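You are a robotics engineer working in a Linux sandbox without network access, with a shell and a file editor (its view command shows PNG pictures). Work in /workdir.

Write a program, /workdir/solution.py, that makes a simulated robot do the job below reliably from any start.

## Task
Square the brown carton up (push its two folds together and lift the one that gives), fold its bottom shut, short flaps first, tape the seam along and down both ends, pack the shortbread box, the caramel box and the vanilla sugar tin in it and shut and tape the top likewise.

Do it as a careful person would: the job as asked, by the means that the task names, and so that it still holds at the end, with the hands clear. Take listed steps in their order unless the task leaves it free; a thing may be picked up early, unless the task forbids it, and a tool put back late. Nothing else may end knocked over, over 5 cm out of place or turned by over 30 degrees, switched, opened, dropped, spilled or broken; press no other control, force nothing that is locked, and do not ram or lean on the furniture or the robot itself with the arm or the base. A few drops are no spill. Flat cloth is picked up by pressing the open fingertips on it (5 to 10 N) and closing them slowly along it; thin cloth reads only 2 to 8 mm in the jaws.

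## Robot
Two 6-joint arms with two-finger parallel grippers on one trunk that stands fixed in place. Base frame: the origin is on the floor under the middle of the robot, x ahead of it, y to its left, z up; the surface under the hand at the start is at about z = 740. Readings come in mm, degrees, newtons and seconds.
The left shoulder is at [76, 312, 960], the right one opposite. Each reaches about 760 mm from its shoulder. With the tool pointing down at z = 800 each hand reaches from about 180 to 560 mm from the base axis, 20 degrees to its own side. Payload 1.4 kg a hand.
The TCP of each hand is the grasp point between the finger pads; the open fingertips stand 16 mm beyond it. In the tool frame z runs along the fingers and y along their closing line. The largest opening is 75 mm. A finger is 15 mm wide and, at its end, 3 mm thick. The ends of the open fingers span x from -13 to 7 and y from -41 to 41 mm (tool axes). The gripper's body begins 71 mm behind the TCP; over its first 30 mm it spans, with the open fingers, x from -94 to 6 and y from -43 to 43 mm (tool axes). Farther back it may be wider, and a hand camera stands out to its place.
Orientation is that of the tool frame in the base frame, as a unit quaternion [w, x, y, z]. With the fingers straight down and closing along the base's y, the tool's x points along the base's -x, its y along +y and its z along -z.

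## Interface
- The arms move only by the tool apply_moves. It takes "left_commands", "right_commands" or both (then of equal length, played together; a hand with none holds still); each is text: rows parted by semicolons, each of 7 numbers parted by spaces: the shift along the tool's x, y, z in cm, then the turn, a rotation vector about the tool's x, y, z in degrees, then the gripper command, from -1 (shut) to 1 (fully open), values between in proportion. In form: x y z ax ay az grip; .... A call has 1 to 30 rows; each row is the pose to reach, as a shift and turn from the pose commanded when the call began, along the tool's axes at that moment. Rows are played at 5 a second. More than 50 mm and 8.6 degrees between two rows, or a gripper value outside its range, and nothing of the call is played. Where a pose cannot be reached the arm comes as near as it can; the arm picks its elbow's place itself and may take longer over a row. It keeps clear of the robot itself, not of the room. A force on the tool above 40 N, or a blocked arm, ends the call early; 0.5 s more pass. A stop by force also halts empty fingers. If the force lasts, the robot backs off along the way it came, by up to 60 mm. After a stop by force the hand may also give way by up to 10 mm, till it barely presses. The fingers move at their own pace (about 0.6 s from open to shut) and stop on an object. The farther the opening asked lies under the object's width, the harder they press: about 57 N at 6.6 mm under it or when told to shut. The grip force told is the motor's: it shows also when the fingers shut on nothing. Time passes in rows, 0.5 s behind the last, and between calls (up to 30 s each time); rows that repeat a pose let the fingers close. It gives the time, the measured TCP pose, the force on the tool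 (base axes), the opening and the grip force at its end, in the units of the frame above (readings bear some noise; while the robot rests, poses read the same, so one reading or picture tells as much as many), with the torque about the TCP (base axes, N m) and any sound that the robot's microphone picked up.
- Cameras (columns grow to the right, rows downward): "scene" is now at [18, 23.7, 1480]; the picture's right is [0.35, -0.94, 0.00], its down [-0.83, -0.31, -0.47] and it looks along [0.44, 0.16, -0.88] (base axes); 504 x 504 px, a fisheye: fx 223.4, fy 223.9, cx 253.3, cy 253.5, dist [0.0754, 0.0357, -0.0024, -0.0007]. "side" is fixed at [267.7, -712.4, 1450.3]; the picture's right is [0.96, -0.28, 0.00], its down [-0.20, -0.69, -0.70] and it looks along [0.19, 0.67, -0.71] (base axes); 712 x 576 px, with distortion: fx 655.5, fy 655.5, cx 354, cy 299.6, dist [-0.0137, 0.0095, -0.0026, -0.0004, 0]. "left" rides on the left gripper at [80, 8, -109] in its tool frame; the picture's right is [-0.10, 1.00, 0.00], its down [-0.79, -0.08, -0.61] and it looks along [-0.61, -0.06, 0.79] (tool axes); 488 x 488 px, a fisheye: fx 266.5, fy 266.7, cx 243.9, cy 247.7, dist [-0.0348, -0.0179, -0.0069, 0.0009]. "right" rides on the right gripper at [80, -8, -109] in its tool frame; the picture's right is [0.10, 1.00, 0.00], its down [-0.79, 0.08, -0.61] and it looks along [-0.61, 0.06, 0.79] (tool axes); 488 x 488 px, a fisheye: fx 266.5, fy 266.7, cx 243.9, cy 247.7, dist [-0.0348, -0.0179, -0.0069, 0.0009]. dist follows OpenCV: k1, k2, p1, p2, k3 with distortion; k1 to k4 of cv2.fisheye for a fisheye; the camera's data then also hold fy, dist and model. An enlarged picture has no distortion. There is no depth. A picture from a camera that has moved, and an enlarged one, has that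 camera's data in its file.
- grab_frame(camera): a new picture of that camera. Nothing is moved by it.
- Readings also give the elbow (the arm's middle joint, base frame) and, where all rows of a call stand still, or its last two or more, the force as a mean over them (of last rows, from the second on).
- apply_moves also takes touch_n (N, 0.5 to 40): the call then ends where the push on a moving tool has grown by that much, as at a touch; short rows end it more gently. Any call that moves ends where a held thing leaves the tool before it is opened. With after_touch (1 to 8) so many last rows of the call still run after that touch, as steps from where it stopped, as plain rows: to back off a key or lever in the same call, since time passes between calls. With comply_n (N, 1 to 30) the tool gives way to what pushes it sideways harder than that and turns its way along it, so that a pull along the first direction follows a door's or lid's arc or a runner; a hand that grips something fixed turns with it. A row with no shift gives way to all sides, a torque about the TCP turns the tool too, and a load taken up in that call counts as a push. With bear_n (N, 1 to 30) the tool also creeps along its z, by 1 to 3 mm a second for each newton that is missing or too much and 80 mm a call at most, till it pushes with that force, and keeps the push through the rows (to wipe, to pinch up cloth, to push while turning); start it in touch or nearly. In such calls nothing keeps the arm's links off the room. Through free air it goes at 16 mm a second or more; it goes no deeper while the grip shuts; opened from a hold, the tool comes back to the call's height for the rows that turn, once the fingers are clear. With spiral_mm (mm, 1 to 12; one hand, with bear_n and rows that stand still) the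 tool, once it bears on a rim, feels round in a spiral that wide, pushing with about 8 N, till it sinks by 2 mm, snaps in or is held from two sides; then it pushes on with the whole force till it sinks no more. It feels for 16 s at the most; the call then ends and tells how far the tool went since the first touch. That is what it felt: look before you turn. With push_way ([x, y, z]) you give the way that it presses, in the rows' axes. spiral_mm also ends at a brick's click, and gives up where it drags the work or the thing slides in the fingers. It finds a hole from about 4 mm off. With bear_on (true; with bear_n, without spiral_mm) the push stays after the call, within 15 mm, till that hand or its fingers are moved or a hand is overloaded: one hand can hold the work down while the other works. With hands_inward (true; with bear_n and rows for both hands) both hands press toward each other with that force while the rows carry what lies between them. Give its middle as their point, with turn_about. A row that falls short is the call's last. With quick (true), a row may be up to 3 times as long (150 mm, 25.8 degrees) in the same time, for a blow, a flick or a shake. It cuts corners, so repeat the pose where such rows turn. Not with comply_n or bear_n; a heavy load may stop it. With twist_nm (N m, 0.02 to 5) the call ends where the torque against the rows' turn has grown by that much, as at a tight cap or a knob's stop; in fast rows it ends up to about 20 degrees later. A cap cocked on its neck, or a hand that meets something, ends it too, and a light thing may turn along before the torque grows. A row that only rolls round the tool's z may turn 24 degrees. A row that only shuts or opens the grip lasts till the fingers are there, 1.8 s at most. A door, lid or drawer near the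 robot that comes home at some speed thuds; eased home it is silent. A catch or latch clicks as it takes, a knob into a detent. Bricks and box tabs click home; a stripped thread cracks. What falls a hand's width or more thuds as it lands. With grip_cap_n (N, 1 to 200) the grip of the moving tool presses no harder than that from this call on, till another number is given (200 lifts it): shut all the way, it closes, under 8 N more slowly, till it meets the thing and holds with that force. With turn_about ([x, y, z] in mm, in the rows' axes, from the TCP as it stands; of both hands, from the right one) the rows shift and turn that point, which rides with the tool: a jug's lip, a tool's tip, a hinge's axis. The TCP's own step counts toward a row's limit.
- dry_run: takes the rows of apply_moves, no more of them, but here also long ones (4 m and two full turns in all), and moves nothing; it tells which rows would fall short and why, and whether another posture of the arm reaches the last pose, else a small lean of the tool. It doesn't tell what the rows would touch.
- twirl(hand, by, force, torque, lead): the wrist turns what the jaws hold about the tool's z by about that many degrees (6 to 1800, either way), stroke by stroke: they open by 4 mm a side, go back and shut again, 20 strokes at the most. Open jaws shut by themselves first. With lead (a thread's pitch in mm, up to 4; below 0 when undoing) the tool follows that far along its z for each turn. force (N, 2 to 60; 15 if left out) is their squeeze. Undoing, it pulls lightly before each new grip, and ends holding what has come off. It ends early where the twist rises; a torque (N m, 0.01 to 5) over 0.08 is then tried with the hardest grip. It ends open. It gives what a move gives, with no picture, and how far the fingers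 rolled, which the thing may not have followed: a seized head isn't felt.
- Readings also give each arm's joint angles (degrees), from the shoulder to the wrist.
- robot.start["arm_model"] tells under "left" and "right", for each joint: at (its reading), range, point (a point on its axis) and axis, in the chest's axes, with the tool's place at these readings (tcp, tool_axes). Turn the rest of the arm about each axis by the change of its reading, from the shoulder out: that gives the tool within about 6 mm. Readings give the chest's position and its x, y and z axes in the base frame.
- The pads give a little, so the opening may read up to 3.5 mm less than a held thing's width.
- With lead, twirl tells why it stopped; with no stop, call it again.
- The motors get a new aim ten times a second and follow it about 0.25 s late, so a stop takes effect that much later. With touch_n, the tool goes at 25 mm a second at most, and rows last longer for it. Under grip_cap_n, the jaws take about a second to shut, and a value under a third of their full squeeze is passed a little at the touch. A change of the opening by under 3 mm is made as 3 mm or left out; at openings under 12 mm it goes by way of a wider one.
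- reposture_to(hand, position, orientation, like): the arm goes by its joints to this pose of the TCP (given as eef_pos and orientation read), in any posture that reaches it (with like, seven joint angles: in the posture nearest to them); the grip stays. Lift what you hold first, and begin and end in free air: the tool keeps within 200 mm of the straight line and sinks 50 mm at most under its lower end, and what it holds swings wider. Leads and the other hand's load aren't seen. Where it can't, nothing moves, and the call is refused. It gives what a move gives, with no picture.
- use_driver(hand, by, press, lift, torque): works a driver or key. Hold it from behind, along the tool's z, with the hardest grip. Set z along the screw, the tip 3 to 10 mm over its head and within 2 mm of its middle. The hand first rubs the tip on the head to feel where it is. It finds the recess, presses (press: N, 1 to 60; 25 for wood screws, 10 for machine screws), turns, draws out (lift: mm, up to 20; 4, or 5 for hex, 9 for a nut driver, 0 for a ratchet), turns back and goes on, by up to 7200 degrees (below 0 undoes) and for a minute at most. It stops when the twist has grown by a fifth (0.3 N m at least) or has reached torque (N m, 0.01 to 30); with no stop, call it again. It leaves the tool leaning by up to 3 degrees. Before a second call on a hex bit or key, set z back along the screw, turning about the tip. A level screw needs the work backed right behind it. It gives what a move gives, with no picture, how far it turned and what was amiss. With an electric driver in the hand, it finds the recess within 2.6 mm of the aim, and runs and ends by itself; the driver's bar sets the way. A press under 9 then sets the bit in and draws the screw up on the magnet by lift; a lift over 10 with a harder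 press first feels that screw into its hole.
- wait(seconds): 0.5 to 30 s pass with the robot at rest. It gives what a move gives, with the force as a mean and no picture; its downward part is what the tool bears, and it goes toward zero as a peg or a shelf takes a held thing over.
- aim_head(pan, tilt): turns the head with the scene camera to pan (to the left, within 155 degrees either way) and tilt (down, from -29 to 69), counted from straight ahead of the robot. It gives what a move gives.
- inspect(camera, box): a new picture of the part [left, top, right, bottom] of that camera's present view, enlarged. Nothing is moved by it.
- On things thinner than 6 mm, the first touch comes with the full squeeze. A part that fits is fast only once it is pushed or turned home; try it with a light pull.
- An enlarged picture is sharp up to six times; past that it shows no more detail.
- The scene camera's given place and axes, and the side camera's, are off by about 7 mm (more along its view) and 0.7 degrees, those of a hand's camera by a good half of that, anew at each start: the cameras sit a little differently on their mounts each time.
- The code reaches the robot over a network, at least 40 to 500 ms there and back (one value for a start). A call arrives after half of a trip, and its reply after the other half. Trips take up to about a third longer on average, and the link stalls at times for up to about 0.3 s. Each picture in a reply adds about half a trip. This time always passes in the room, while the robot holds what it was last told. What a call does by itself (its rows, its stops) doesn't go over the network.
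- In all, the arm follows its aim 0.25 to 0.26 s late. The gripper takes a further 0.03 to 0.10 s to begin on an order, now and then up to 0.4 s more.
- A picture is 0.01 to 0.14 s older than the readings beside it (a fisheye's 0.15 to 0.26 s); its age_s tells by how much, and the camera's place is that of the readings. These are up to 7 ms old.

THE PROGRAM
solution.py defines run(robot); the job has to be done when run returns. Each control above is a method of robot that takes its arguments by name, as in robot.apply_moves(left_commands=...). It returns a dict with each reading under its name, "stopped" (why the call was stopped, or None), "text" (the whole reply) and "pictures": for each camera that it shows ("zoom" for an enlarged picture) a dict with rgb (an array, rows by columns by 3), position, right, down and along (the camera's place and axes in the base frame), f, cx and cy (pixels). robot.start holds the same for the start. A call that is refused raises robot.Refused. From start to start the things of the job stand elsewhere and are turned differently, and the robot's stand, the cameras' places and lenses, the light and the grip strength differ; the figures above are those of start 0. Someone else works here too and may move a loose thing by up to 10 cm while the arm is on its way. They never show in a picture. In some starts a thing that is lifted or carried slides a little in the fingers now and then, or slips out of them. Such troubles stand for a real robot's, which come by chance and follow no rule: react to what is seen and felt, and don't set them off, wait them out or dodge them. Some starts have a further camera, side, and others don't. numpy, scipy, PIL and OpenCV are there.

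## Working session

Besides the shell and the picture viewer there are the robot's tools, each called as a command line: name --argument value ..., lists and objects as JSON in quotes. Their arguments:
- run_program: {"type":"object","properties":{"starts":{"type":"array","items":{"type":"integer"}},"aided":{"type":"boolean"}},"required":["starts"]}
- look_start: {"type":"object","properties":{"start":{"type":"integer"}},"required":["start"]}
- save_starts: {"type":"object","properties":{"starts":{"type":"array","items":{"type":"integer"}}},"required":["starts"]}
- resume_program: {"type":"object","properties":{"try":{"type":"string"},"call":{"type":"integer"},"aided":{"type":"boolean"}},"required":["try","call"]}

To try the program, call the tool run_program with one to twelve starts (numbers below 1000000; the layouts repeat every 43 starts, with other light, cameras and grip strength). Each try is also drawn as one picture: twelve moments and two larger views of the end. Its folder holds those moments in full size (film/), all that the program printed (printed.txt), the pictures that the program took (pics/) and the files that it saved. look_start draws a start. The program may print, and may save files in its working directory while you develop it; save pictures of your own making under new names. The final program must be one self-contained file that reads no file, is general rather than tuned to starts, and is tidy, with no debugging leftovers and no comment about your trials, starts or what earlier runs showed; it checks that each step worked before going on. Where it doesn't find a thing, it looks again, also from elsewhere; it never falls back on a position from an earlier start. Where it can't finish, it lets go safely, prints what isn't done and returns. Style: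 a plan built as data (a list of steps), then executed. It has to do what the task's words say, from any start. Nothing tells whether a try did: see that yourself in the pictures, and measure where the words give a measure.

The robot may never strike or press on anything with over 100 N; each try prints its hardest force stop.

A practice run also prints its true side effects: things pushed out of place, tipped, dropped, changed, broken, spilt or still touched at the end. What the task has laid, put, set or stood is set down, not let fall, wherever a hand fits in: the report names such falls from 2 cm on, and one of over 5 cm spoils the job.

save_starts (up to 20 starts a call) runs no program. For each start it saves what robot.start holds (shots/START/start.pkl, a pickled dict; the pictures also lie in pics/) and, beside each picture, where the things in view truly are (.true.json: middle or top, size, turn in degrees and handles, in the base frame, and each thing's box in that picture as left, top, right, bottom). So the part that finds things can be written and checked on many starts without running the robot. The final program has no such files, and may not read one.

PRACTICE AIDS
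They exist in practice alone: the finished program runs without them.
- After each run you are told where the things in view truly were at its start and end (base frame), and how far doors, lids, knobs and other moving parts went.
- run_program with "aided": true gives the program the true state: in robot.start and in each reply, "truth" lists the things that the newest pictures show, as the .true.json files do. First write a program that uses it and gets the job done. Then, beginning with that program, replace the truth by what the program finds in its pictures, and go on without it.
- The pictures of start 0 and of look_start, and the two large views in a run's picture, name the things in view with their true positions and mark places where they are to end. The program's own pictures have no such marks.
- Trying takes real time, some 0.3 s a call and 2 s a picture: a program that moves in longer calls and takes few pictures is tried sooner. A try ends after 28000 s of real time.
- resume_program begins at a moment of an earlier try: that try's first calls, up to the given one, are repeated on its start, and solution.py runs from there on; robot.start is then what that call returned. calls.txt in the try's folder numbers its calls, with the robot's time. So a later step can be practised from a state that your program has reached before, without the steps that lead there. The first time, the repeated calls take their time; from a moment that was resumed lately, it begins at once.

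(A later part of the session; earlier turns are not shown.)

```bash
cd /workdir; for n in 021 025 031 034 051 036; do echo "=== $n"; awk '/^def run/{f=1} f' runs/${n}_start14/solution.py; cat runs/${n}_start14/printed.txt | cut -c1-190 | head -40; done
```

```text
=== 021
def run(robot):
    rig,W=boot(robot)
    T = truth(rig)
    C = carton_truth(T); FRAME[0]=C
    def tip(y, z, lean, x=0):
        R = C.R @ turn(X, lean) @ DOWN
        return Pose(C.at(x, y, z) - 16 * R[:, 2], R)
    rig.call('aim_head', pan=-10, tilt=58); rig.look('scene')
    rig.grip(0,'left','right',rows=1)
    L,Rr=-35,0
    rig.swing_to(left=tip(128,130,L), right=tip(-276,130,Rr))
    rig.move(left=tip(128,25,L), right=tip(-276,25,Rr))
    zs={}
    for h,y,l in (('left',128,L),('right',-276,Rr)):
        rig.go(h,tip(y,-15,l),step=4,touch_n=4)
        zs[h]=C.local(rig.pose(h).at(0,0,16))[2]
    zl,zr=zs['left']-1,zs['right']-1; print(zl,zr)
    e=C.R[:,1]
    for f,a,l in ((0,0,0),(5,0,0),(15,4,0),(26,8,0),(20,15,0),(8,28,0),(4,45,0),(3,60,-3),(3,75,-6),(2,85,-9),(2,95,-10)):
        r=152
        y=-113-r*math.cos(math.radians(a))+3*(a==0); z=zr+(r-22*a/90)*math.sin(math.radians(a))
        rig.move(left=pressing('left',tip(107+a/15,zl,L),-f*e), right=pressing('right',tip(y,z,l),f*e),step=8,swing=2.5,hold=0)
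        if a in(8,15,45,95): show(rig,'%d/%d'%(f,a),['right'],st=True)
    rig.go('right',[tip(-170,zr+135,0),tip(-200,zr+135,0),tip(-240,zr+160,10)],step=10); state(rig,'free')
    W.update(zl=zl,zr=zr); ck(rig,'sq',W)
    rig.grip(50,'right',rows=1)
    def cr(a,sh=0,dy=0,dz=0,f=0,v=0):
        y=-111-150*math.cos(math.radians(a))-sh; z=zr+150*math.sin(math.radians(a))+5
        return pressing('right',tip(y+23+dy,z-10+dz,25),f*e-v*Z)
    rig.go('right',[cr(39,0,-40,50),cr(39,0,-25,0),cr(39)],step=10); show(rig,'in',['right'],st=True)
    for a,sh,f,v in ((55,25,2,1),(70,60,2,2),(85,100,1.5,3),(95,125,1,4)):
        rig.move(right=cr(a,sh,f=f,v=v),left=pressing('left',tip(113-sh,zl+2,L),-(f+v*0.6)*e),step=8); show(rig,'%d'%a,st=True)
    rig.go('left',[tip(30,40,L),tip(200,200,L)]); state(rig,'left off')
    for a,f,v in ((110,1,5),(125,0.5,4),(140,0,3),(150,0,3)):
        rig.go('right',cr(a,125,f=f,v=v),step=8); show(rig,'%d'%a,['right'],st=True)
    rig.go('right',[cr(a,125,dz=5) for a in (140,125,110,100)]+[cr(95,125,dz=25),cr(90,125,dy=-10,dz=70)],step=8); state(rig,'free')
    ck(rig,'square',W)
    zoom(rig,'scene',C.at(0,-100,50),480)
-5.446554536411894 -1.6987211266874738
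26/8    R(6 -251 20) d(-15 -104 -33) F(1 -23 1) dr(-26 2 -2) <> c(1 -3 2) y-100 t0 lw=9 
20/15   R(8 -249 39) d(-10 -81 -20) F(1 -17 2) dr(-19 2 -1) <> c(1 -4 2) y-100 t0 lw=16 
4/45    R(-1 -222 97) d(-6 -21 -4) F(-1 -4 -0) dr(-5 1 -0) <> c(-2 -1 3) y-101 t1 lw=39 
2/95    R(-6 -112 146) d(-8 -24 20) F(-1 -3 6) dr(-4 1 1) <> c(-0 2 2) y-101 t0 lw=87 
 <free> c(-1 2 2) y-101 t0 lw=32 
ck sq 19
in      R(-3 -208 89) d(-3 -3 1) F(1 -1 0) o50.0 <> c(-2 3 2) y-101 t0 lw=32 
55      L(-1 88 -3) d(-0 11 -4) F(1 2 0) dr(2 -0 0) R(-4 -201 114) d(-4 -7 -3) F(-2 -0 0) o50.2 <> c(1 -18 2) y-102 t0 lw=47 
70      L(3 61 -3) d(4 21 -5) F(-1 7 1) dr(4 -1 1) R(-2 -202 133) d(-2 -7 -0) F(0 -4 4) o50.2 <> c(4 -44 2) y-103 t0 lw=59 
85      L(8 44 -3) d(8 44 -5) F(-2 14 6) dr(6 -0 3) R(-2 -205 139) d(-2 -5 1) F(-0 -4 4) o50.2 <> c(6 -59 2) y-104 t0 lw=64 
95      L(11 32 -2) d(11 57 -5) F(0 16 6) dr(9 0 4) R(-1 -206 143) d(-0 -4 8) F(-1 -4 7) o50.5 <> c(9 -71 2) y-104 t0 lw=69 
 <left off> c(0 -1 2) y-104 t0 lw=27 
110     R(-5 -169 124) d(-3 -2 1) F(-1 -2 -0) o50.0 <> c(0 -1 2) y-104 t0 lw=27 
125     R(-6 -135 107) d(-3 -3 1) F(-2 -3 1) o50.0 <> c(0 -1 2) y-104 t0 lw=27 
140     R(-7 -109 82) d(-4 -4 1) F(-0 -1 -0) o50.0 <> c(-0 5 2) y-104 t0 lw=23 
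150     R(-7 -94 61) d(-4 -4 2) F(-2 -1 1) o50.0 <> c(-0 15 2) y-104 t0 lw=14 
 <free> c(-0 15 2) y-104 t0 lw=15 
ck square 31
=== 025
def run(robot):
    rig,W=boot(robot); C=FRAME[0]; zl,zr=W['zl'],W['zr']; e=C.R[:,1]; L=-35
    def tip(y, z, lean, x=0):
        R = C.R @ turn(X, lean) @ DOWN
        return Pose(C.at(x, y, z) - 16 * R[:, 2], R)
    rig.look('scene')
    def cr(a,sh=0,out=0,f=0,n=0):
        l=np.interp(a,[50,95],[0,-42]); s,c=math.sin(math.radians(a)),math.cos(math.radians(a))
        Q=C.at(0,-112-sh-150*c,zr+4+150*s)
        R=C.R@turn(X,l)@DOWN
        P=Pose(Q-R@vec(0,7+out,-14),R)
        force=C.R@(f*vec(0,s,c)+n*vec(0,c,-s))
        return pressing('right',P,force,Q)
    rig.move(right=[cr(33,0,25).moved(60*Z),cr(33,0,25),cr(33,0,5)],left=[tip(116,zl+4,L)],step=12); show(rig,'in',st=True)
    for a,sh,f,n in ((50,10,1.5,0),(70,50,2.5,0),(88,100,3,1),(98,100,3,5)):
        rig.move(right=cr(a,sh,f=f,n=n),left=pressing('left',tip(111-sh,zl+4,L),-(f/math.sin(math.radians(a))+0.5)*e),step=8); show(rig,'%d'%a,st=True)
    if truth(rig)['left wall']['now']<80: return
    rig.go('left',[tip(60,40,L),tip(200,220,L)]); state(rig,'left off')
    for a,f,n in ((110,3,5),(125,3,4),(140,3,2),(150,3,0)):
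        rig.go('right',cr(a,100,f=f,n=n),step=8); show(rig,'%d'%a,['right'],st=True)
    rig.go('right',[cr(a,100,f=f) for a,f in ((135,2),(120,1),(105,0),(90,0))]+[cr(85,100,out=40)],step=8); state(rig,'free')
    ck(rig,'square',W)
in      L(-2 114 -4) d(-2 -2 -3) F(-0 0 0) R(-4 -252 55) d(-4 -2 1) F(-1 -0 -1) <> c(-1 2 2) y-101 t0 lw=32 
50      L(-1 100 -1) d(1 9 -4) F(2 3 -1) R(-5 -229 88) d(-6 -9 -1) F(-1 -4 0) dr(-2 1 0) <> c(-1 -6 2) y-102 t0 lw=41 
70      L(-3 59 -3) d(-2 11 -7) F(0 2 -1) dr(2 0 0) R(-1 -230 121) d(-3 -11 4) F(-1 -3 1) dr(-2 1 0) <> c(1 -47 2) y-100 t0 lw=63 
88      L(-5 11 -2) d(-4 14 -8) F(-0 2 -2) dr(3 1 0) R(-0 -239 135) d(-4 -13 10) F(-1 -3 2) dr(-3 1 1) <> c(3 -95 2) y-98 t0 lw=80 
98      L(-2 10 -2) d(-2 13 -8) F(1 2 -1) dr(3 1 1) R(9 -204 135) d(2 -7 24) F(-8 -4 15) dr(-0 -0 4) <> c(10 -96 2) y-96 t0 ft=1 lw=95 
 <left off> c(10 -96 2) y-95 t0 ft=1 lw=95 
110     R(15 -166 100) d(8 4 -3) F(-3 -5 1) dr(2 -2 1) <> c(18 -94 2) y-94 t0 ft=1 lw=121 
125     R(32 -118 76) d(14 9 0) F(-4 -6 3) dr(4 -3 1) <> c(32 -79 2) y-90 t0 lw=135 
140     R(66 -64 73) d(37 21 31) F(-4 -9 14) dr(7 -8 3) <> c(59 -32 2) y-83 t0 lw=135 
150     R(88 -30 72) d(52 28 54) F(-3 -9 17) dr(9 -12 4) <> c(73 -4 2) y-80 t0 lw=135 
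 <free> c(37 -41 2) y-84 t0 lw=90 
ck square 32
=== 031
def run(robot):
    rig,W=boot(robot)
    rig.look('scene'); K=ktruth(rig); FRAME[0]=Pose()
    c,s=math.cos(math.radians(35)),math.sin(math.radians(35))
    H=Pose((0,76,-103),aim((-s,0,c),(c,0,s)))
    rig.grip(50,'left',rows=1)
    rig.go('right',[rig.sent['right'].moved(60*Z)])
    rig.boxes['carton']=(K,vec(112,79,127)); rig.travel('right',Pose((300,-320,1000),DOWN))
    A=(K*H).turned(K.R[:,0],15)
    rig.travel('left',A.moved(-60*K.R[:,2]))
    rig.go('left',A,step=12)
    def at(phi,clear,yaw=-6,end=(350,-20)):
        s,c=math.sin(math.radians(phi)),math.cos(math.radians(phi))
        p=K.p[:2]+(vec(*end)-K.p[:2])*max(0,phi-20)/70+K.R[:2,2]*25*(90-phi)/70
        return Pose((*p,740+125.5*s+77*c+clear),turn(Z,yaw*max(0,phi-20)/70)@turn(K.R[:,0],phi)@K.R)
    rig.grip(0,'left',rows=4)
    rig.go('left',[at(*a)*H for a in ((20,0),(45,5),(70,10),(90,10),(90,-3))],step=12,swing=5); P=at(90,0)
    rig.grip(30,'left'); rig.go('left',(P*H).along(0,0,-60),step=15); rig.look('scene'); kerr(rig,P,'stood')
    S=struth(rig); rig.boxes['carton']=(ktruth(rig),vec(112,79,127)); print(S)
    rig.grip(0,'left','right',rows=1)
    ck(rig,'stood',dict(S=S))
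    def sf(h,a,l,r=58,f=0):
        n=S.R[:,0]*SIGN[h]; R=turn(np.cross(Z,n),l)@aim(-Z,n)
        P=poke(S,(SIGN[h],0),108,a,r,R)
        return pressing(h,P,-f*(n*math.cos(math.radians(a))+Z*math.sin(math.radians(a))))
    for h in HANDS: rig.travel(h,sf(h,-25,55))
    for a,l,f in ((0,55,0),(20,55,2),(45,50,3),(70,45,3),(90,45,3),(110,35,3),(130,22,3)):
        rig.move(left=sf('left',a,l,f=f),right=sf('right',a,l,f=f),step=8); show(rig,str(a),st=True)
    zoom(rig,'scene',S.p,400)
    for way in ((110,35),(90,45)),((60,45),(30,50),(-10,55)):
        rig.move(**{h:[sf(h,*w) for w in way] for h in HANDS},step=10); show(rig,'back',st=True)
    rig.call('wait',seconds=10); rig.look('scene'); state(rig,'10s')
    ck(rig,'shorts',dict(S=S))
stood c (2 -4 -1) r (0 0 -3) <> c(268 -21 866) y-87 t90 bb=-1 ft=2 lw=89 
[345.5 -18.5 916.5 | x -0.06 1.00 0.00 | z 0.00 0.00 1.00]
ck stood 44
0       L(337 94 972) d(-2 2 -3) F(0 0 -1) R(352 -132 973) d(-0 -2 -1) F(-0 -1 0) <> c(268 -20 866) y-87 t90 bb=-1 ft=1 lw=88 
20      L(341 76 973) d(2 8 1) F(0 3 1) R(351 -117 969) d(2 -12 -3) F(-1 -5 1) dr(-2 1 -1) <> c(268 -19 866) y-86 t90 bb=-1 lb=15 rb=14 ft=1 lw=88 
45      L(338 60 953) d(-0 11 -2) F(-2 5 -0) dr(2 1 2) R(350 -104 953) d(4 -19 -2) F(1 -6 2) dr(-4 -0 -3) <> c(270 -7 866) y-84 t90 bb=-1 lb=48 rb=15 ft=1 lw=87 
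70      L(340 53 932) d(2 13 2) F(-0 4 3) dr(2 -0 2) R(347 -99 926) d(3 -23 -4) F(-0 -6 0) dr(-5 0 -3) <> c(271 2 866) y-83 t90 bb=-1 fb=-2 lb=77 rb=8 lw=87 
90      L(344 45 917) d(8 5 10) F(-0 3 4) dr(0 -2 1) R(350 -90 920) d(6 -14 11) F(0 -7 11) dr(-2 -1 -2) <> c(273 11 866) y-83 t90 bb=-1 fb=-2 lb=91 rb=8 bt=2 lw=87 
110     L(340 38 897) d(5 -8 9) F(0 0 1) dr(-3 -2 -0) R(348 -74 918) d(5 6 28) F(-2 -4 12) dr(5 -2 -0) <> c(270 27 866) y-82 t90 bb=-1 fb=-2 lb=85 rb=11 bt=1 lw=87 
130     L(341 46 881) d(6 -13 8) F(0 -1 2) dr(-4 -2 -1) R(349 -74 916) d(5 19 42) F(-2 -3 18) dr(8 -2 0) <> c(272 27 866) y-82 t90 bb=-1 fb=-2 lb=93 rb=22 bt=2 ft=-2 lw=87 
back    L(342 31 919) d(-1 -0 -1) F(2 -0 0) R(347 -69 919) d(-1 -0 -1) F(0 -1 1) <> c(271 42 866) y-83 t90 bb=-1 fb=-2 lb=56 rb=8 bt=1 ft=-1 lt=3 lw=86 
back    L(340 103 973) d(1 0 -0) F(0 0 -2) R(350 -139 972) d(-3 -0 -1) F(-3 1 -1) <> c(271 42 866) y-83 t90 bb=-1 fb=-2 lb=56 rb=8 bt=1 ft=-1 lt=3 lw=86 
 <10s> c(271 42 866) y-83 t90 bb=-1 fb=-2 lb=56 rb=8 bt=1 ft=-1 lt=3 lw=86 
ck shorts 59
=== 034
def run(robot):
    rig,W=boot(robot); S=W['S']; rig.boxes['carton']=(S.moved(-50*Z),vec(112,79,127))
    rig.look('scene')
    for h in ('left','right'):
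        rig.travel(h,back(S,h,0,5,25,up=22))
        for a,l,f in ((3,5,1),(20,10,5),(45,18,6),(68,20,6),(90,20,6.5)):
            rig.go(h,back(S,h,a,l,25,f),step=6); show(rig,str(a),[h],st=True)
        rig.go(h,[back(S,h,60,20,25),back(S,h,30,10,25,up=15),back(S,h,0,5,25,up=22)],step=12); state(rig,'back')
        rig.travel(h,Pose((300,SIGN[h]*260,1000),DOWN)); rig.look('scene')
    ck(rig,'half',dict(S=S))
    S=struth(rig); print(S)
    def RS(h,l=35):
        n=S.R[:,0]*SIGN[h]; return turn(Y,-10)@turn(np.cross(Z,n),l)@aim(-Z,n)
    def sf(h,a,f=0,r=55,out=0,l=35): return arc(h,S,(SIGN[h],0),110,a,r,RS(h,l),f,out=out)
    for h in HANDS: rig.travel(h,sf(h,10,r=90))
    rig.move(**{h:[sf(h,35,r=50)] for h in HANDS},step=12)
    for a,f,l in ((65,2.5,35),(90,5,35),(110,5.5,30),(125,5.5,25),(135,6,25),(140,7,25)):
        rig.move(**{h:sf(h,a,f,50,l=l) for h in HANDS},step=7); show(rig,str(a),st=True)
    rig.move(**{h:[sf(h,110,0,50,l=30),sf(h,80,0,50),sf(h,0,0,70,out=25)] for h in HANDS},step=12); state(rig,'back')
    ck(rig,'shorts',dict(S=S))
    zoom(rig,'scene',S.p,400)
3       L(352 114 980) d(-1 0 2) F(0 0 1) <> c(268 -21 866) y-87 t90 bb=-1 ft=2 lw=89 
20      L(351 101 982) d(3 9 18) F(-2 2 6) dr(1 -2 -0) <> c(269 -21 866) y-87 t90 bb=-1 lb=10 ft=1 lw=89 
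45      L(353 64 965) d(4 2 19) F(-1 0 6) dr(-0 -3 -1) <> c(270 -21 866) y-87 t90 bb=-1 lb=45 bt=1 lw=89 
68      L(350 58 938) d(2 12 17) F(-2 2 4) dr(3 -1 -1) <> c(270 -22 866) y-87 t90 bb=-1 lb=66 bt=1 lw=88 
90      L(349 55 919) d(3 21 23) F(2 1 6) dr(5 -1 -1) <> c(270 -22 866) y-87 t90 bb=-1 lb=98 bt=1 lw=88 
 <back> c(270 -25 866) y-87 t90 bb=-1 lb=50 bt=1 lw=88 
3       R(368 -151 980) d(0 -1 2) F(-0 1 -0) <> c(270 -25 866) y-87 t90 bb=-1 lb=50 bt=1 lw=88 
20      R(365 -139 978) d(6 -9 15) F(0 -2 5) dr(-1 -3 -0) <> c(270 -25 866) y-87 t90 bb=-1 lb=50 rb=9 bt=1 lw=88 
45      R(361 -107 964) d(5 -7 18) F(-1 -2 6) dr(-1 -3 0) <> c(270 -25 866) y-87 t90 bb=-1 lb=50 rb=37 bt=1 lw=88 
68      R(358 -87 932) d(3 -4 11) F(-0 -1 2) dr(-1 -2 0) <> c(270 -25 866) y-87 t90 bb=-1 lb=50 rb=68 bt=1 lw=88 
90      R(355 -86 915) d(4 -14 18) F(1 -2 5) dr(-3 -2 -0) <> c(270 -25 866) y-87 t90 bb=-1 lb=50 rb=87 bt=1 lw=88 
 <back> c(272 -19 866) y-86 t90 bb=-1 lb=50 rb=44 bt=1 lw=87 
ck half 63
[348.5 -17.5 916.5 | x -0.07 1.00 0.00 | z 0.00 0.00 1.00]
65      L(340 52 937) d(-0 6 2) F(-2 3 2) R(353 -87 942) d(4 -7 7) F(1 -2 4) <> c(272 -17 866) y-86 t90 bb=-1 lb=63 rb=63 bt=1 lw=87 
90      L(341 47 917) d(9 -3 14) F(-0 2 4) dr(-2 -3 0) R(352 -83 924) d(12 1 19) F(0 -2 8) dr(1 -3 -0) <> c(272 -17 866) y-86 t90 bb=-2 fb=-1 lb=95 rb=101 bt=1 lw=87 
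110     L(339 46 899) d(11 -16 17) F(-0 -3 3) dr(-5 -3 -1) R(347 -77 901) d(8 17 16) F(-1 1 3) dr(5 -2 1) <> c(272 -17 866) y-86 t90 bb=-2 fb=-1 lb=116 rb=129 bt=1 lw=87 
125     L(339 53 887) d(11 -20 15) F(-1 -2 3) dr(-6 -3 -1) R(347 -87 886) d(8 18 12) F(-2 2 1) dr(5 -2 2) <> c(272 -17 866) y-86 t90 bb=-2 fb=-1 lb=134 rb=151 bt=1 lw=87 
135     L(333 63 876) d(8 -22 12) F(0 -2 2) dr(-5 -2 -2) R(347 -93 882) d(9 22 15) F(0 5 6) dr(5 -2 2) <> c(272 -17 866) y-86 t90 bb=-2 fb=-1 lb=151 rb=160 bt=1 lw=87 
140     L(333 66 874) d(12 -29 15) F(2 -5 6) dr(-7 -3 -2) R(347 -94 882) d(11 31 20) F(-0 6 7) dr(7 -3 2) <> c(272 -17 866) y-86 t90 bb=-2 fb=-1 lb=156 rb=160 bt=1 lw=87 
 <back> c(272 -17 866) y-86 t90 bb=-2 fb=-1 lb=85 rb=90 bt=1 lw=87 
ck shorts 73
=== 051
def run(robot):
    rig,W=boot(robot); rig.look('scene'); S=struth(rig); rig.boxes['carton']=(S.moved(-50*Z),vec(112,79,127))
    def RS(h,l=35):
        n=S.R[:,0]*SIGN[h]; return turn(Y,-10)@turn(np.cross(Z,n),l)@aim(-Z,n)
    def sf(h,a,f=0,r=55,out=0,l=35): return arc(h,S,(SIGN[h],0),110,a,r,RS(h,l),f,out=out)
    K=('lb','rb')
    for h in HANDS: rig.travel(h,sf(h,10,r=90))
    rig.move(**{h:[sf(h,35,r=50)] for h in HANDS},step=12)
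    for wait in (0,0,20,30):
        rig.move(**{h:[sf(h,a,f,50,l=l) for a,f,l in ((65,2.5,35),(90,5,35),(110,5.5,30),(122,5.5,27))] for h in HANDS},step=7); state(rig,'bent',keys=K)
        if wait: rig.call('wait',seconds=wait); rig.look('scene'); state(rig,'held',keys=K)
        rig.move(**{h:[sf(h,100,0,50,l=30),sf(h,70,0,50),sf(h,40,0,50)] for h in HANDS},step=12); state(rig,'back',keys=K)
    rig.move(**{h:[sf(h,0,0,70,out=25)] for h in HANDS},step=12)
    rig.travel('right',Pose((300,-300,1000),DOWN)); rig.look('scene'); S=struth(rig); state(rig)
    ck(rig,'seventy',dict(S=S))
    h='left'
    rig.travel(h,nearflap(S,h,0,5,up=22))
    for a,l,f in ((3,5,1),(20,10,7),(45,18,8),(68,20,8),(90,20,10)):
        rig.go(h,nearflap(S,h,a,l,f),step=6); show(rig,str(a),[h],st=True)
        if a==45 and truth(rig)['front bottom flap']['now']<12: break
 <bent> c(272 -17 866) y-86 t90 lb=132 rb=143 
 <back> c(272 -19 866) y-87 t90 lb=68 rb=75 
 <bent> c(272 -19 866) y-87 t90 lb=135 rb=144 
 <back> c(273 -20 866) y-87 t90 lb=73 rb=80 
 <bent> c(272 -20 866) y-87 t90 lb=137 rb=146 
 <held> c(272 -20 866) y-87 t90 lb=138 rb=146 
 <back> c(272 -20 866) y-87 t90 lb=84 rb=92 
 <bent> c(272 -20 866) y-87 t90 lb=140 rb=148 
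 <held> c(272 -20 866) y-87 t90 lb=140 rb=148 
 <back> c(273 -21 866) y-87 t90 lb=85 rb=90 
 <> c(273 -21 866) y-87 t90 bb=-1 fb=-1 lb=85 rb=90 lw=87 
ck seventy 82
3       L(248 -29 984) d(-3 0 3) F(-1 1 -0) <> c(273 -21 866) y-87 t90 bb=-1 fb=-1 lb=85 rb=90 lw=87 
20      L(261 -25 982) d(-9 -10 24) F(-3 -0 5) dr(-5 1 -0) <> c(275 -21 866) y-87 t90 bb=-1 fb=6 lb=85 rb=90 bt=2 lw=88 
45      L(280 -23 979) d(-20 -9 40) F(-3 2 11) dr(-6 4 0) <> c(280 -21 866) y-88 t90 bb=-1 fb=20 lb=85 rb=90 bt=5 ft=-3 lw=89 
68      L(313 -23 946) d(-4 -10 32) F(-2 2 7) dr(-6 0 1) <> c(274 -22 866) y-88 t90 bb=-7 fb=60 lb=88 rb=90 ft=1 lw=90 
90      L(316 -18 922) d(-14 -14 39) F(-1 1 9) dr(-6 3 1) <> c(291 -19 866) y-89 t90 bb=-2 fb=79 lb=89 rb=90 bt=5 ft=-2 lw=90 
=== 036
def run(robot):
    rig,W=boot(robot); rig.look('scene'); S=struth(rig); rig.boxes['carton']=(S.moved(-50*Z),vec(112,79,127))
    rig.travel('right',Pose((300,-300,1000),DOWN))
    h='left'
    rig.travel(h,nearflap(S,h,0,5,up=22))
    for a,l,f in ((3,5,1),(20,10,7),(45,18,8),(68,20,8),(90,20,10),(95,20,14)):
        rig.go(h,nearflap(S,h,a,l,f),step=6); show(rig,str(a),[h],st=True)
    rig.go(h,[nearflap(S,h,60,20),nearflap(S,h,30,10,up=15),nearflap(S,h,0,5,up=22)],step=12); state(rig,'back')
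    rig.travel('left',Pose((300,260,1000),DOWN)); rig.look('scene'); S=struth(rig)
    h='right'
    rig.travel(h,farflap(S,h,0,48,up=22))
    for a,l,f in ((3,48,1),(20,48,7),(45,45,8),(68,45,8),(90,45,10),(95,45,14)):
        rig.go(h,farflap(S,h,a,l,f),step=6); show(rig,str(a),[h],st=True)
    rig.go(h,[farflap(S,h,60,45),farflap(S,h,30,45,up=15),farflap(S,h,10,45,up=22)],step=12); state(rig,'back')
    rig.travel('right',Pose((300,-300,1000),DOWN)); rig.look('scene'); S=struth(rig); print(S)
    ck(rig,'longs',dict(S=S))
    zoom(rig,'scene',S.p,350); zoom(rig,'side',S.p,350)
3       L(249 -25 984) d(-2 -1 4) F(-1 -1 0) <> c(272 -17 866) y-86 t90 bb=-2 fb=-1 lb=85 rb=90 lw=87 
20      L(260 -22 981) d(-9 -10 23) F(-2 2 5) dr(-5 1 -1) <> c(275 -17 866) y-87 t90 bb=-2 fb=6 lb=85 rb=90 ft=-1 lw=88 
45      L(281 -19 979) d(-19 -10 39) F(-4 2 8) dr(-6 4 0) <> c(279 -17 866) y-87 t90 bb=-2 fb=21 lb=85 rb=90 bt=5 ft=-3 lw=89 
68      L(313 -19 946) d(-4 -11 32) F(-2 1 6) dr(-6 0 1) <> c(274 -17 866) y-87 t90 bb=-7 fb=60 lb=88 rb=90 ft=1 lw=89 
90      L(315 -14 922) d(-14 -14 38) F(-2 -0 8) dr(-5 3 1) <> c(289 -15 866) y-88 t90 bb=-4 fb=79 lb=89 rb=89 bt=6 ft=-1 lw=89 
95      L(317 -13 914) d(-14 -21 50) F(-2 -1 13) dr(-8 4 1) <> c(289 -14 866) y-88 t90 bb=-6 fb=90 lb=90 rb=90 bt=6 ft=-1 lw=89 
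 <back> c(295 -14 866) y-89 t90 bb=-1 fb=47 lb=88 rb=90 lw=89 
3       R(469 -4 996) d(5 1 13) F(-0 -3 3) dr(1 -2 -0) <> c(296 -14 868) y-89 t90 bb=-1 fb=47 lb=88 rb=90 bt=2 lw=89 
20      R(453 -3 993) d(27 12 49) F(3 1 9) dr(6 -9 -1) <> c(292 -14 866) y-89 t90 bb=6 fb=47 lb=88 rb=90 ft=2 lw=89 
45      R(433 -3 991) d(36 16 67) F(3 -0 10) dr(9 -12 -3) <> c(288 -14 866) y-89 t90 bb=17 fb=47 lb=88 rb=90 bt=-3 ft=5 lw=89 
68      R(404 -3 954) d(25 17 53) F(-1 -2 11) dr(7 -9 -2) <> c(297 -14 866) y-89 t90 bb=60 fb=52 lb=88 rb=90 bt=2 ft=2 lw=89 
90      R(402 -1 942) d(40 35 73) F(2 2 11) dr(12 -14 -2) <> c(293 -14 866) y-89 t90 bb=67 fb=63 lb=88 rb=89 ft=5 lw=89 
95      R(398 -1 926) d(51 47 81) F(2 2 14) dr(14 -16 -2) <> c(290 -14 866) y-89 t90 bb=90 fb=76 lb=90 rb=90 bt=-3 ft=8 lw=89 
 <back> c(285 -17 866) y-88 t90 bb=47 fb=47 lb=89 rb=90 bt=-1 ft=2 lw=88 
[362.5 -18.0 916.5 | x -0.03 1.00 0.00 | z 0.00 0.00 1.00]
ck longs 95
```

```bash
cd /workdir; for n in 039 040 046 047 048 050; do echo "=== $n"; awk '/^def run/{f=1} f' runs/${n}_start14/solution.py; cat runs/${n}_start14/printed.txt | cut -c1-170 | head -24; done
```

```text
=== 039
def run(robot):
    rig,W=boot(robot); S=W['S']; rig.boxes['carton']=(S.moved(-50*Z),vec(112,79,110))
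    def nip(S,h,out,f=0):
        n=S.R[:,0]*SIGN[h]; R=turn(Y,-15)@turn(np.cross(Z,n),60)@aim(-Z,n)
        return arc(h,S,(SIGN[h],0),112,0,-100,R,f,out=out)
    S2=flat_pose(440,-110,916.5,112)
    print([round(margin(h,nip(s,h,0))) for s in (S,S2) for h in HANDS])
    for h in HANDS: rig.travel(h,nip(S,h,30))
    rig.move(**{h:nip(S,h,-3,4) for h in HANDS},step=8)
    rig.move(**{h:[nip(S.blend(S2,t),h,-3,4) for t in (.25,.5,.75,1)] for h in HANDS},step=10)
    rig.move(**{h:nip(S2,h,30) for h in HANDS},step=8)
    rig.boxes['carton']=(S2.moved(-50*Z),vec(112,79,110))
    rig.travel('left',Pose((300,260,1000),DOWN))
    rig.travel('right',Pose((250,-520,950),DOWN))
    rig.look('scene'); S=struth(rig); print(S,S.yaw); state(rig)
    P=flat_pose(395,-393,778,1); G=ggrip(15,-55,False)
    rig.grip(55,'right',rows=1)
    rig.travel('right',(P*G).moved(80*Z))
    rig.go('right',P*G,step=15); rig.grip(0,'right',rows=5)
    P2=P.turned(Z,55,P.at(43,6,0)).moved(vec(-10,-15,0))
    rig.go('right',[(P.blend(P2,t)*G).moved(30*Z) for t in (0,.5,1)]+[P2*G],step=12)
    rig.grip(55,'right'); rig.go('right',(P2*G).moved(80*Z)); rig.look('scene')
    P=gun_truth(rig); G=ggrip(15,-48); print(P,P.yaw,margin('right',P*G))
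    rig.boxes['gun']=(P,vec(155,62,29))
    rig.travel('right',(P*G).moved(70*Z)); del rig.boxes['gun']
    rig.go('right',P*G,step=15); rig.grip(0,'right',rows=5); print(gun_err(rig,G))
    rig.carried['right']=gun_balls(G)
    rig.go('right',gcmd(P.moved(80*Z),G),step=15); print(gun_err(rig,G))
    rig.travel('right',gcmd(gunat(S,-160,-45,85),G)); rig.look('scene'); gshow(rig,S,G,'pre'); state(rig)
    ck(rig,'gun',dict(S=S,G=G,P=P))
    zoom(rig,'side',S.at(-100,0,0),400)
[29, 30, 32, 0]
[358.5 -125.5 916.5 | x -0.35 0.94 0.00 | z 0.00 0.00 1.00] 110.70611239741494
 <> c(285 -150 866) y-69 t90 bb=47 fb=47 lb=89 rb=89 rt=2 lw=87 
[411.0 -430.0 778.0 | x 0.54 0.84 0.00 | z 0.00 0.00 1.00] 57.35097634278764 36.235666419751894
gun dc(2 7 -1) dh(2 3 -3) tilt 2
gun dc(-0 6 -3) dh(0 3 -5) tilt 3
pre    roller(-161 1 -45) g85 F(-0 -2 -4) dc(10 -1 -1) dh(10 -2 -13) t82
 <> c(285 -150 866) y-69 t90 bb=47 fb=47 lb=89 rb=89 rt=2 lw=87 
ck gun 118
=== 040
def run(robot):
    rig,W=boot(robot); S,G=W['S'],W['G']; rig.boxes['carton']=(S.moved(-50*Z),vec(112,79,110)); rig.carried['right']=gun_balls(G); e=S.R[:,0]
    FRAME[0]=S
    rig.look('scene')
    rig.grip(56,'left',rows=1); print(margin('left',holdp(S,60,75,0)))
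    rig.travel('left',holdp(S,60,75,0))
    for z,f,o in ((45,0,56),(25,8,44),(8,15,30),(4,18,24)):
        rig.jaw['left']=o/37.5-1; rig.go('left',holdp(S,60,z,f),step=6); show(rig,'hold',['left'],st=True)
    ck(rig,'held',W)
    def go(s,z,g,fz=0,fx=0,**k):
        rig.go('right',gcmd(gunat(S,s,z,g),G,-fz*Z+fx*e),**k); gshow(rig,S,G,'%d,%d'%(s,z))
    go(-140,-45,85,step=8)
    go(-124,-45,85,0,4,step=4,hold=2); state(rig)
    zoom(rig,'side',S.at(-100,0,-20),250)
    go(-124,-20,85,0,4,step=5)
    go(-124,0,85,0,4,step=5)
    go(-118,14,80,2,2,step=5)
    go(-100,15,75,6,1,step=5); state(rig)
    go(-60,15,75,8,2,step=6)
    go(-20,15,75,8,2,step=6); state(rig)
    zoom(rig,'side',S.at(-80,0,-20),250)
    ck(rig,'begun',W)
31.63264192272007
hold    L(53 -1 50) d(-2 -0 3) F(-1 1 1) o56.2 <> c(3 77 -50) y-69 t90 bb=52 fb=49 lb=89 rb=89 ft=1 lw=87 
hold    L(57 3 25) d(-24 -4 32) F(-0 -0 4) dr(-1 8 -0) o44.0 <> c(3 75 -50) y-69 t90 bb=75 fb=69 lb=89 rb=89 lw=87 
hold    L(59 5 6) d(-48 -9 55) F(2 1 15) dr(-3 14 -1) o29.7 <> c(4 75 -50) y-69 t90 bb=90 fb=88 lb=90 rb=90 lw=87 
hold    L(61 4 5) d(-59 -13 68) F(-1 -0 20) dr(-4 17 -1) o24.0 <> c(5 76 -50) y-69 t90 bb=90 fb=89 lb=90 rb=90 ft=1 lw=87 
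ck held 125
-140,-45 roller(-143 -2 -43) g85 F(-1 -0 -3) dc(10 -0 -0) dh(11 -1 -12) t83
-124,-45 roller(-115 1 -44) g87 F(-3 -1 -4) dc(10 4 0) dh(11 1 -12) t83
 <> c(5 76 -50) y-69 t90 bb=90 fb=89 lb=90 rb=90 ft=1 lw=87 
-124,-20 roller(-115 3 -25) g87 F(-2 -1 -4) dc(10 3 -0) dh(11 2 -12) t82
-124,0 roller(-115 4 -5) g87 F(-2 1 -6) dc(10 3 -1) dh(10 1 -12) t82
-118,14 roller(-114 11 -3) g81 F(-3 -1 -2) dc(9 2 0) dh(11 -1 -12) t80
-100,15 roller(-109 40 -23) g74 F(-3 1 -5) dc(8 3 -1) dh(9 -2 -13) t74
 <> c(5 76 -50) y-69 t90 bb=90 fb=89 lb=90 rb=90 ft=1 lw=87 
-60,15 roller(-102 48 -24) g69 F(-7 1 -3) dc(6 6 -1) dh(8 -1 -12) t74
-20,15 roller(-93 63 -25) g64 F(-9 0 -3) dc(5 7 -1) dh(7 -1 -12) t73
 <> c(17 83 -50) y-74 t90 bb=90 fb=89 lb=90 rb=90 ft=1 lw=88 
ck begun 135
=== 046
def run(robot):
    rig,W=boot(robot); S,G=W['S'],W['G']; rig.carried['right']=gun_balls(G); e=S.R[:,0]
    rig.boxes['carton']=(S.moved(-80*Z),vec(112,79,95))
    rig.look('scene')
    def go(s,z,g,fz=0,fx=0,**k):
        rig.go('right',gcmd(gunat(S,s,z,g),G,-fz*Z+fx*e),**k); gshow(rig,S,G,'%d,%d'%(s,z))
    go(-140,-50,110,step=8)
    G=regrip(rig,G); W['G']=G
    go(-140,-55,110,step=8)
    go(-123,-55,110,0,4,step=4,hold=1)
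    go(-123,-5,105,0,4,step=5)
    go(-122,12,95,0,2,step=5)
    go(-110,22,85,0,0,step=5)
    go(-98,19,80,1,0,step=5)
    go(-92,16,80,5,1,step=5)
    go(-55,16,80,7,1,step=5)
    zoom(rig,'side',S.at(-80,0,0),200); state(rig)
    ck(rig,'begun',W)
    rig.go('left',[holdp(S,60,6,5),holdp(S,70,15,0)],step=10); state(rig,'lifted')
    rig.go('left',[holdp(S,150,70,0)],step=15); rig.travel('left',Pose((350,380,950),DOWN)); rig.look('scene'); state(rig)
    ck(rig,'solo',W)
    for s,g in ((-20,65),(20,50),(60,40),(100,35)):
        go(s,16,g,7,1,step=5); state(rig)
    zoom(rig,'side',S.at(0,0,0),330); state(rig)
    ck(rig,'along',W)
-140,-50 roller(-137 2 -52) g110 F(0 -0 -3) dc(6 3 -5) dh(6 4 -16) t84 room 113
-140,-55 roller(-140 1 -56) g110 F(-1 -1 -3) dc(1 1 -1) dh(1 2 0) t90 room 113
-123,-55 roller(-118 4 -55) g111 F(-4 1 -4) dc(-2 4 0) dh(-2 5 2) t90 room 114
-123,-5 roller(-119 4 -9) g107 F(-4 0 -6) dc(1 5 1) dh(1 4 3) t90 [heard: rip, rip] room 155
-122,12 roller(-110 -0 16) g97 F(2 3 -5) dc(4 2 3) dh(4 1 4) t90 room 132
-110,22 roller(-112 -2 23) g85 F(-1 -1 -4) dc(6 -3 5) dh(7 -5 4) t89 room 111
-98,19 roller(-100 -1 20) g80 F(-0 -1 -3) dc(6 -3 6) dh(6 -7 4) t88 room 80
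-92,16 roller(-97 1 18) g80 F(-1 0 2) dc(5 0 4) dh(5 -5 3) t89 [heard: rip] room 76
-55,16 roller(-54 1 17) g80 F(-0 1 2) dc(4 1 5) dh(4 -4 4) t89 [heard: rip] room 41
 <> c(5 76 -50) y-69 t90 bb=90 fb=90 lb=90 rb=90 ft=1 lw=87 
ck begun 136
 <lifted> c(5 76 -50) y-69 t90 bb=90 fb=90 lb=90 rb=90 lw=87 
 <> c(5 76 -50) y-69 t90 bb=90 fb=90 lb=90 rb=90 rt=1 lw=87 
ck solo 140
-20,16 roller(-17 4 10) g66 F(0 -0 1) dc(2 2 4) dh(4 -8 5) t88 [heard: rip] room 131
 <> c(5 76 -50) y-69 t90 bb=90 fb=90 lb=90 rb=90 lw=87 
20,16  roller(27 3 4) g52 F(-1 1 -0) dc(-1 1 3) dh(2 -11 6) t88 [heard: rip, rip, rip] room 58
 <> c(5 76 -50) y-69 t90 bb=90 fb=90 lb=90 rb=90 lw=87 
60,16  roller(74 -1 1) g43 F(-3 1 -1) dc(-1 -1 2) dh(1 -13 6) t88 [heard: rip, rip] room 19
 <> c(5 76 -50) y-69 t90 bb=90 fb=90 lb=90 rb=90 lw=87 
100,16 roller(115 -3 0) g39 F(-1 -0 0) dc(-2 -2 2) dh(0 -15 6) t89 [heard: rip, rip] room -2
 <> c(5 76 -50) y-69 t90 bb=90 fb=90 lb=90 rb=90 lw=87 
 <> c(5 76 -50) y-69 t90 bb=90 fb=90 lb=90 rb=90 lw=87 
ck along 145
=== 047
def run(robot):
    rig,W=boot(robot); S,G=W['S'],W['G']; rig.carried['right']=gun_balls(G); e=S.R[:,0]
    rig.boxes['carton']=(S.moved(-80*Z),vec(112,79,95))
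    def go(s,z,g,fz=0,fx=0,**k):
        rig.go('right',gcmd(gunat(S,s,z,g),G,-fz*Z+fx*e),**k); gshow(rig,S,G,'%d,%d'%(s,z))
    E=eye('left',vec(400,330,830),S.at(110,0,-30)); print(E,margin('left',E))
    rig.go('left',rig.sent['left'].moved(80*Y)); rig.travel('left',E); rig.look('scene')
    G=regrip(rig,G); W['G']=G; gshow(rig,S,G)
    go(112,17,35,1,0,step=5)
    go(128,5,32,0,0,step=5)
    go(126,-10,32,0,0,step=5); state(rig)
    go(118,-20,32,0,0,step=5); state(rig)
    go(116,-55,32,0,0,step=5); state(rig)
    zoom(rig,'left',S.at(110,0,-30),220)
    ck(rig,'down',W)
    for g in (42,52,62,72): 
        go(120,-58,g,step=5)
    state(rig)
    zoom(rig,'left',S.at(110,0,-30),220)
    go(150,-70,72,step=5); go(170,30,60,step=10)
    zoom(rig,'left',S.at(110,0,-30),220); state(rig)
    ck(rig,'cut',W)
[373.1 198.7 849.4 | x 0.77 0.38 -0.52 | z 0.36 -0.92 -0.14] 12.275136310193474
       roller(102 -5 12) g31 F(-1 -1 -1) dc(-0 -0 -0) dh(-0 -0 -0) t89 room -2
112,17 roller(114 1 12) g35 F(-1 0 -4) dc(-2 0 0) dh(-3 0 1) t88 room -0
128,5  roller(126 1 6) g32 F(-1 -1 -5) dc(-1 1 -1) dh(-2 0 -0) t88 room -7
126,-10 roller(126 1 -7) g32 F(1 0 -3) dc(-2 2 -2) dh(-2 1 0) t89 room -7
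 <> c(5 76 -50) y-69 t90 bb=90 fb=90 lb=90 rb=90 lw=87 
118,-20 roller(120 2 -20) g32 F(1 1 -4) dc(-2 0 -0) dh(-3 -0 2) t89 room -5
 <> c(-2 76 -50) y-69 t90 bb=90 fb=90 lb=90 rb=90 lw=87 
116,-55 roller(119 2 -52) g33 F(0 0 -4) dc(-2 1 0) dh(-3 1 2) t89 room -5
 <> c(-4 77 -50) y-69 t90 bb=90 fb=90 lb=90 rb=90 lw=87 
ck down 155
120,-58 roller(120 1 -58) g42 F(1 0 -4) dc(1 3 -0) dh(-1 3 1) t89 room 5
120,-58 roller(123 0 -57) g52 F(2 -1 -3) dc(1 5 0) dh(1 4 1) t89 room 20
120,-58 roller(126 -2 -57) g63 F(-0 1 -4) dc(3 8 1) dh(2 7 1) t90 room 44
120,-58 roller(130 -5 -51) g73 F(2 -1 -3) dc(5 9 1) dh(3 10 1) t90 room 67
 <> c(-29 77 -50) y-67 t90 bb=90 fb=90 lb=90 rb=90 lw=87 
150,-70 roller(149 1 -70) g72 F(-3 0 -5) dc(4 12 -0) dh(4 13 -0) t89 room 53
170,30 roller(171 1 30) g61 F(-2 1 -6) dc(2 7 -0) dh(1 7 0) t90 room 16
 <> c(-29 77 -50) y-67 t90 bb=90 fb=90 lb=90 rb=90 lw=87 
ck cut 165
=== 048
def run(robot):
    rig,W=boot(robot); S,G=W['S'],W['G']; rig.carried['right']=gun_balls(G); e=S.R[:,0]
    rig.look('scene')
    def go(s,z,g,fz=0,fx=0,**k):
        rig.go('right',gcmd(gunat(S,s,z,g),G,-fz*Z+fx*e),**k); gshow(rig,S,G,'%d,%d'%(s,z))
    for g in (90,100,110,118,126,134,142,150):
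        go(-55,16,g,4,0,step=5)
        if 'snap' in rig.now['text']: break
    zoom(rig,'side',S.at(-80,0,0),200); state(rig)
    go(-55,50,g); go(-55,60,90)
    zoom(rig,'side',S.at(-80,0,0),200); state(rig)
-55,16 roller(-59 -1 20) g89 F(0 1 -0) dc(5 1 5) dh(6 -3 4) t90 room 176
-55,16 roller(-59 -0 19) g99 F(-1 -1 2) dc(4 3 3) dh(4 1 3) t90 room 176
-55,16 roller(-57 -0 17) g109 F(1 1 -1) dc(2 3 1) dh(1 3 2) t90 room 176
-55,16 roller(-56 1 16) g118 F(1 -0 -0) dc(1 4 -0) dh(-0 4 1) t90 room 176
-55,16 roller(-55 2 14) g126 F(2 3 -0) dc(-2 5 -2) dh(-3 7 1) t90 room 176
-55,16 roller(-54 2 14) g134 F(0 -1 -0) dc(-4 7 -4) dh(-5 8 -1) t90 room 166
-55,16 roller(-54 3 15) g142 F(1 1 0) dc(-8 7 -5) dh(-8 8 -1) t90 [heard: snap] room 153
 <> c(4 75 -50) y-69 t90 bb=90 fb=90 lb=90 rb=90 rt=1 
-55,50 roller(-54 1 48) g143 F(0 -1 -5) dc(-7 9 -5) dh(-8 11 -1) t90 room 176
-55,60 roller(-57 -4 61) g90 F(0 -1 -5) dc(7 2 5) dh(7 -3 3) t89 room 176
 <> c(4 75 -50) y-69 t90 bb=90 fb=90 lb=90 rb=90 rt=1 lw=87 
=== 050
def run(robot):
    rig,W=boot(robot); S,G=W['S'],W['G']; rig.carried['right']=gun_balls(G); e=S.R[:,0]
    rig.look('scene'); S=struth(rig); rig.boxes['carton']=(S.moved(-80*Z),vec(112,79,95)); W['S']=S
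    def go(s,z,g,fz=0,fx=0,**k):
        rig.go('right',gcmd(gunat(S,s,z,g),G,-fz*Z+fx*e),**k); gshow(rig,S,G,'%d,%d'%(s,z))
    go(140,-42,45,step=5)
    for g in (60,70,78,86,94,102):
        G=regrip(rig,G)
        go(141,-40,g,step=5)
        if 'snap' in rig.now['text']: break
    W['G']=G
    state(rig); zoom(rig,'left',S.at(110,0,-30),220)
    go(190,-30,g-20); go(200,60,70); go(-100,120,90)
    zoom(rig,'left',S.at(110,0,-30),220); zoom(rig,'side',S.at(100,0,0),200); state(rig)
    ck(rig,'cut',W)
140,-42 roller(139 2 -43) g45 F(0 -1 -4) dc(0 3 0) dh(-0 3 2) t89 room 4
141,-40 roller(142 0 -38) g60 F(1 -1 -4) dc(2 4 -0) dh(1 4 -1) t89 room 29
141,-40 roller(142 -1 -39) g70 F(2 0 -4) dc(1 3 1) dh(0 3 1) t89 room 52
141,-40 roller(143 -1 -38) g78 F(2 -0 -3) dc(2 1 1) dh(1 3 -1) t89 room 71
141,-40 roller(148 -4 -32) g87 F(0 -1 -2) dc(1 2 0) dh(-0 2 -0) t90 room 92
141,-40 roller(153 -8 -25) g96 F(0 0 -4) dc(1 3 0) dh(0 2 0) t91 room 118
141,-40 roller(153 -9 -19) g104 F(2 -2 -2) dc(0 3 -0) dh(-1 4 -1) t92 room 147
 <> c(-5 77 -50) y-68 t90 bb=90 fb=90 lb=90 rb=90 lw=87 
190,-30 roller(190 2 -30) g82 F(-1 1 -6) dc(-2 -2 -2) dh(-2 -3 -1) t91 room 50
200,60 roller(200 1 60) g70 F(-2 1 -6) dc(-4 -7 -3) dh(-4 -9 -0) t90 [heard: snap] room 18
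-100,120 roller(-104 -1 118) g89 F(-0 1 -5) dc(1 -14 -2) dh(-0 -5 -3) t89 room 176
 <> c(-5 77 -50) y-68 t90 bb=90 fb=90 lb=90 rb=90 lw=87 
ck cut 171
```

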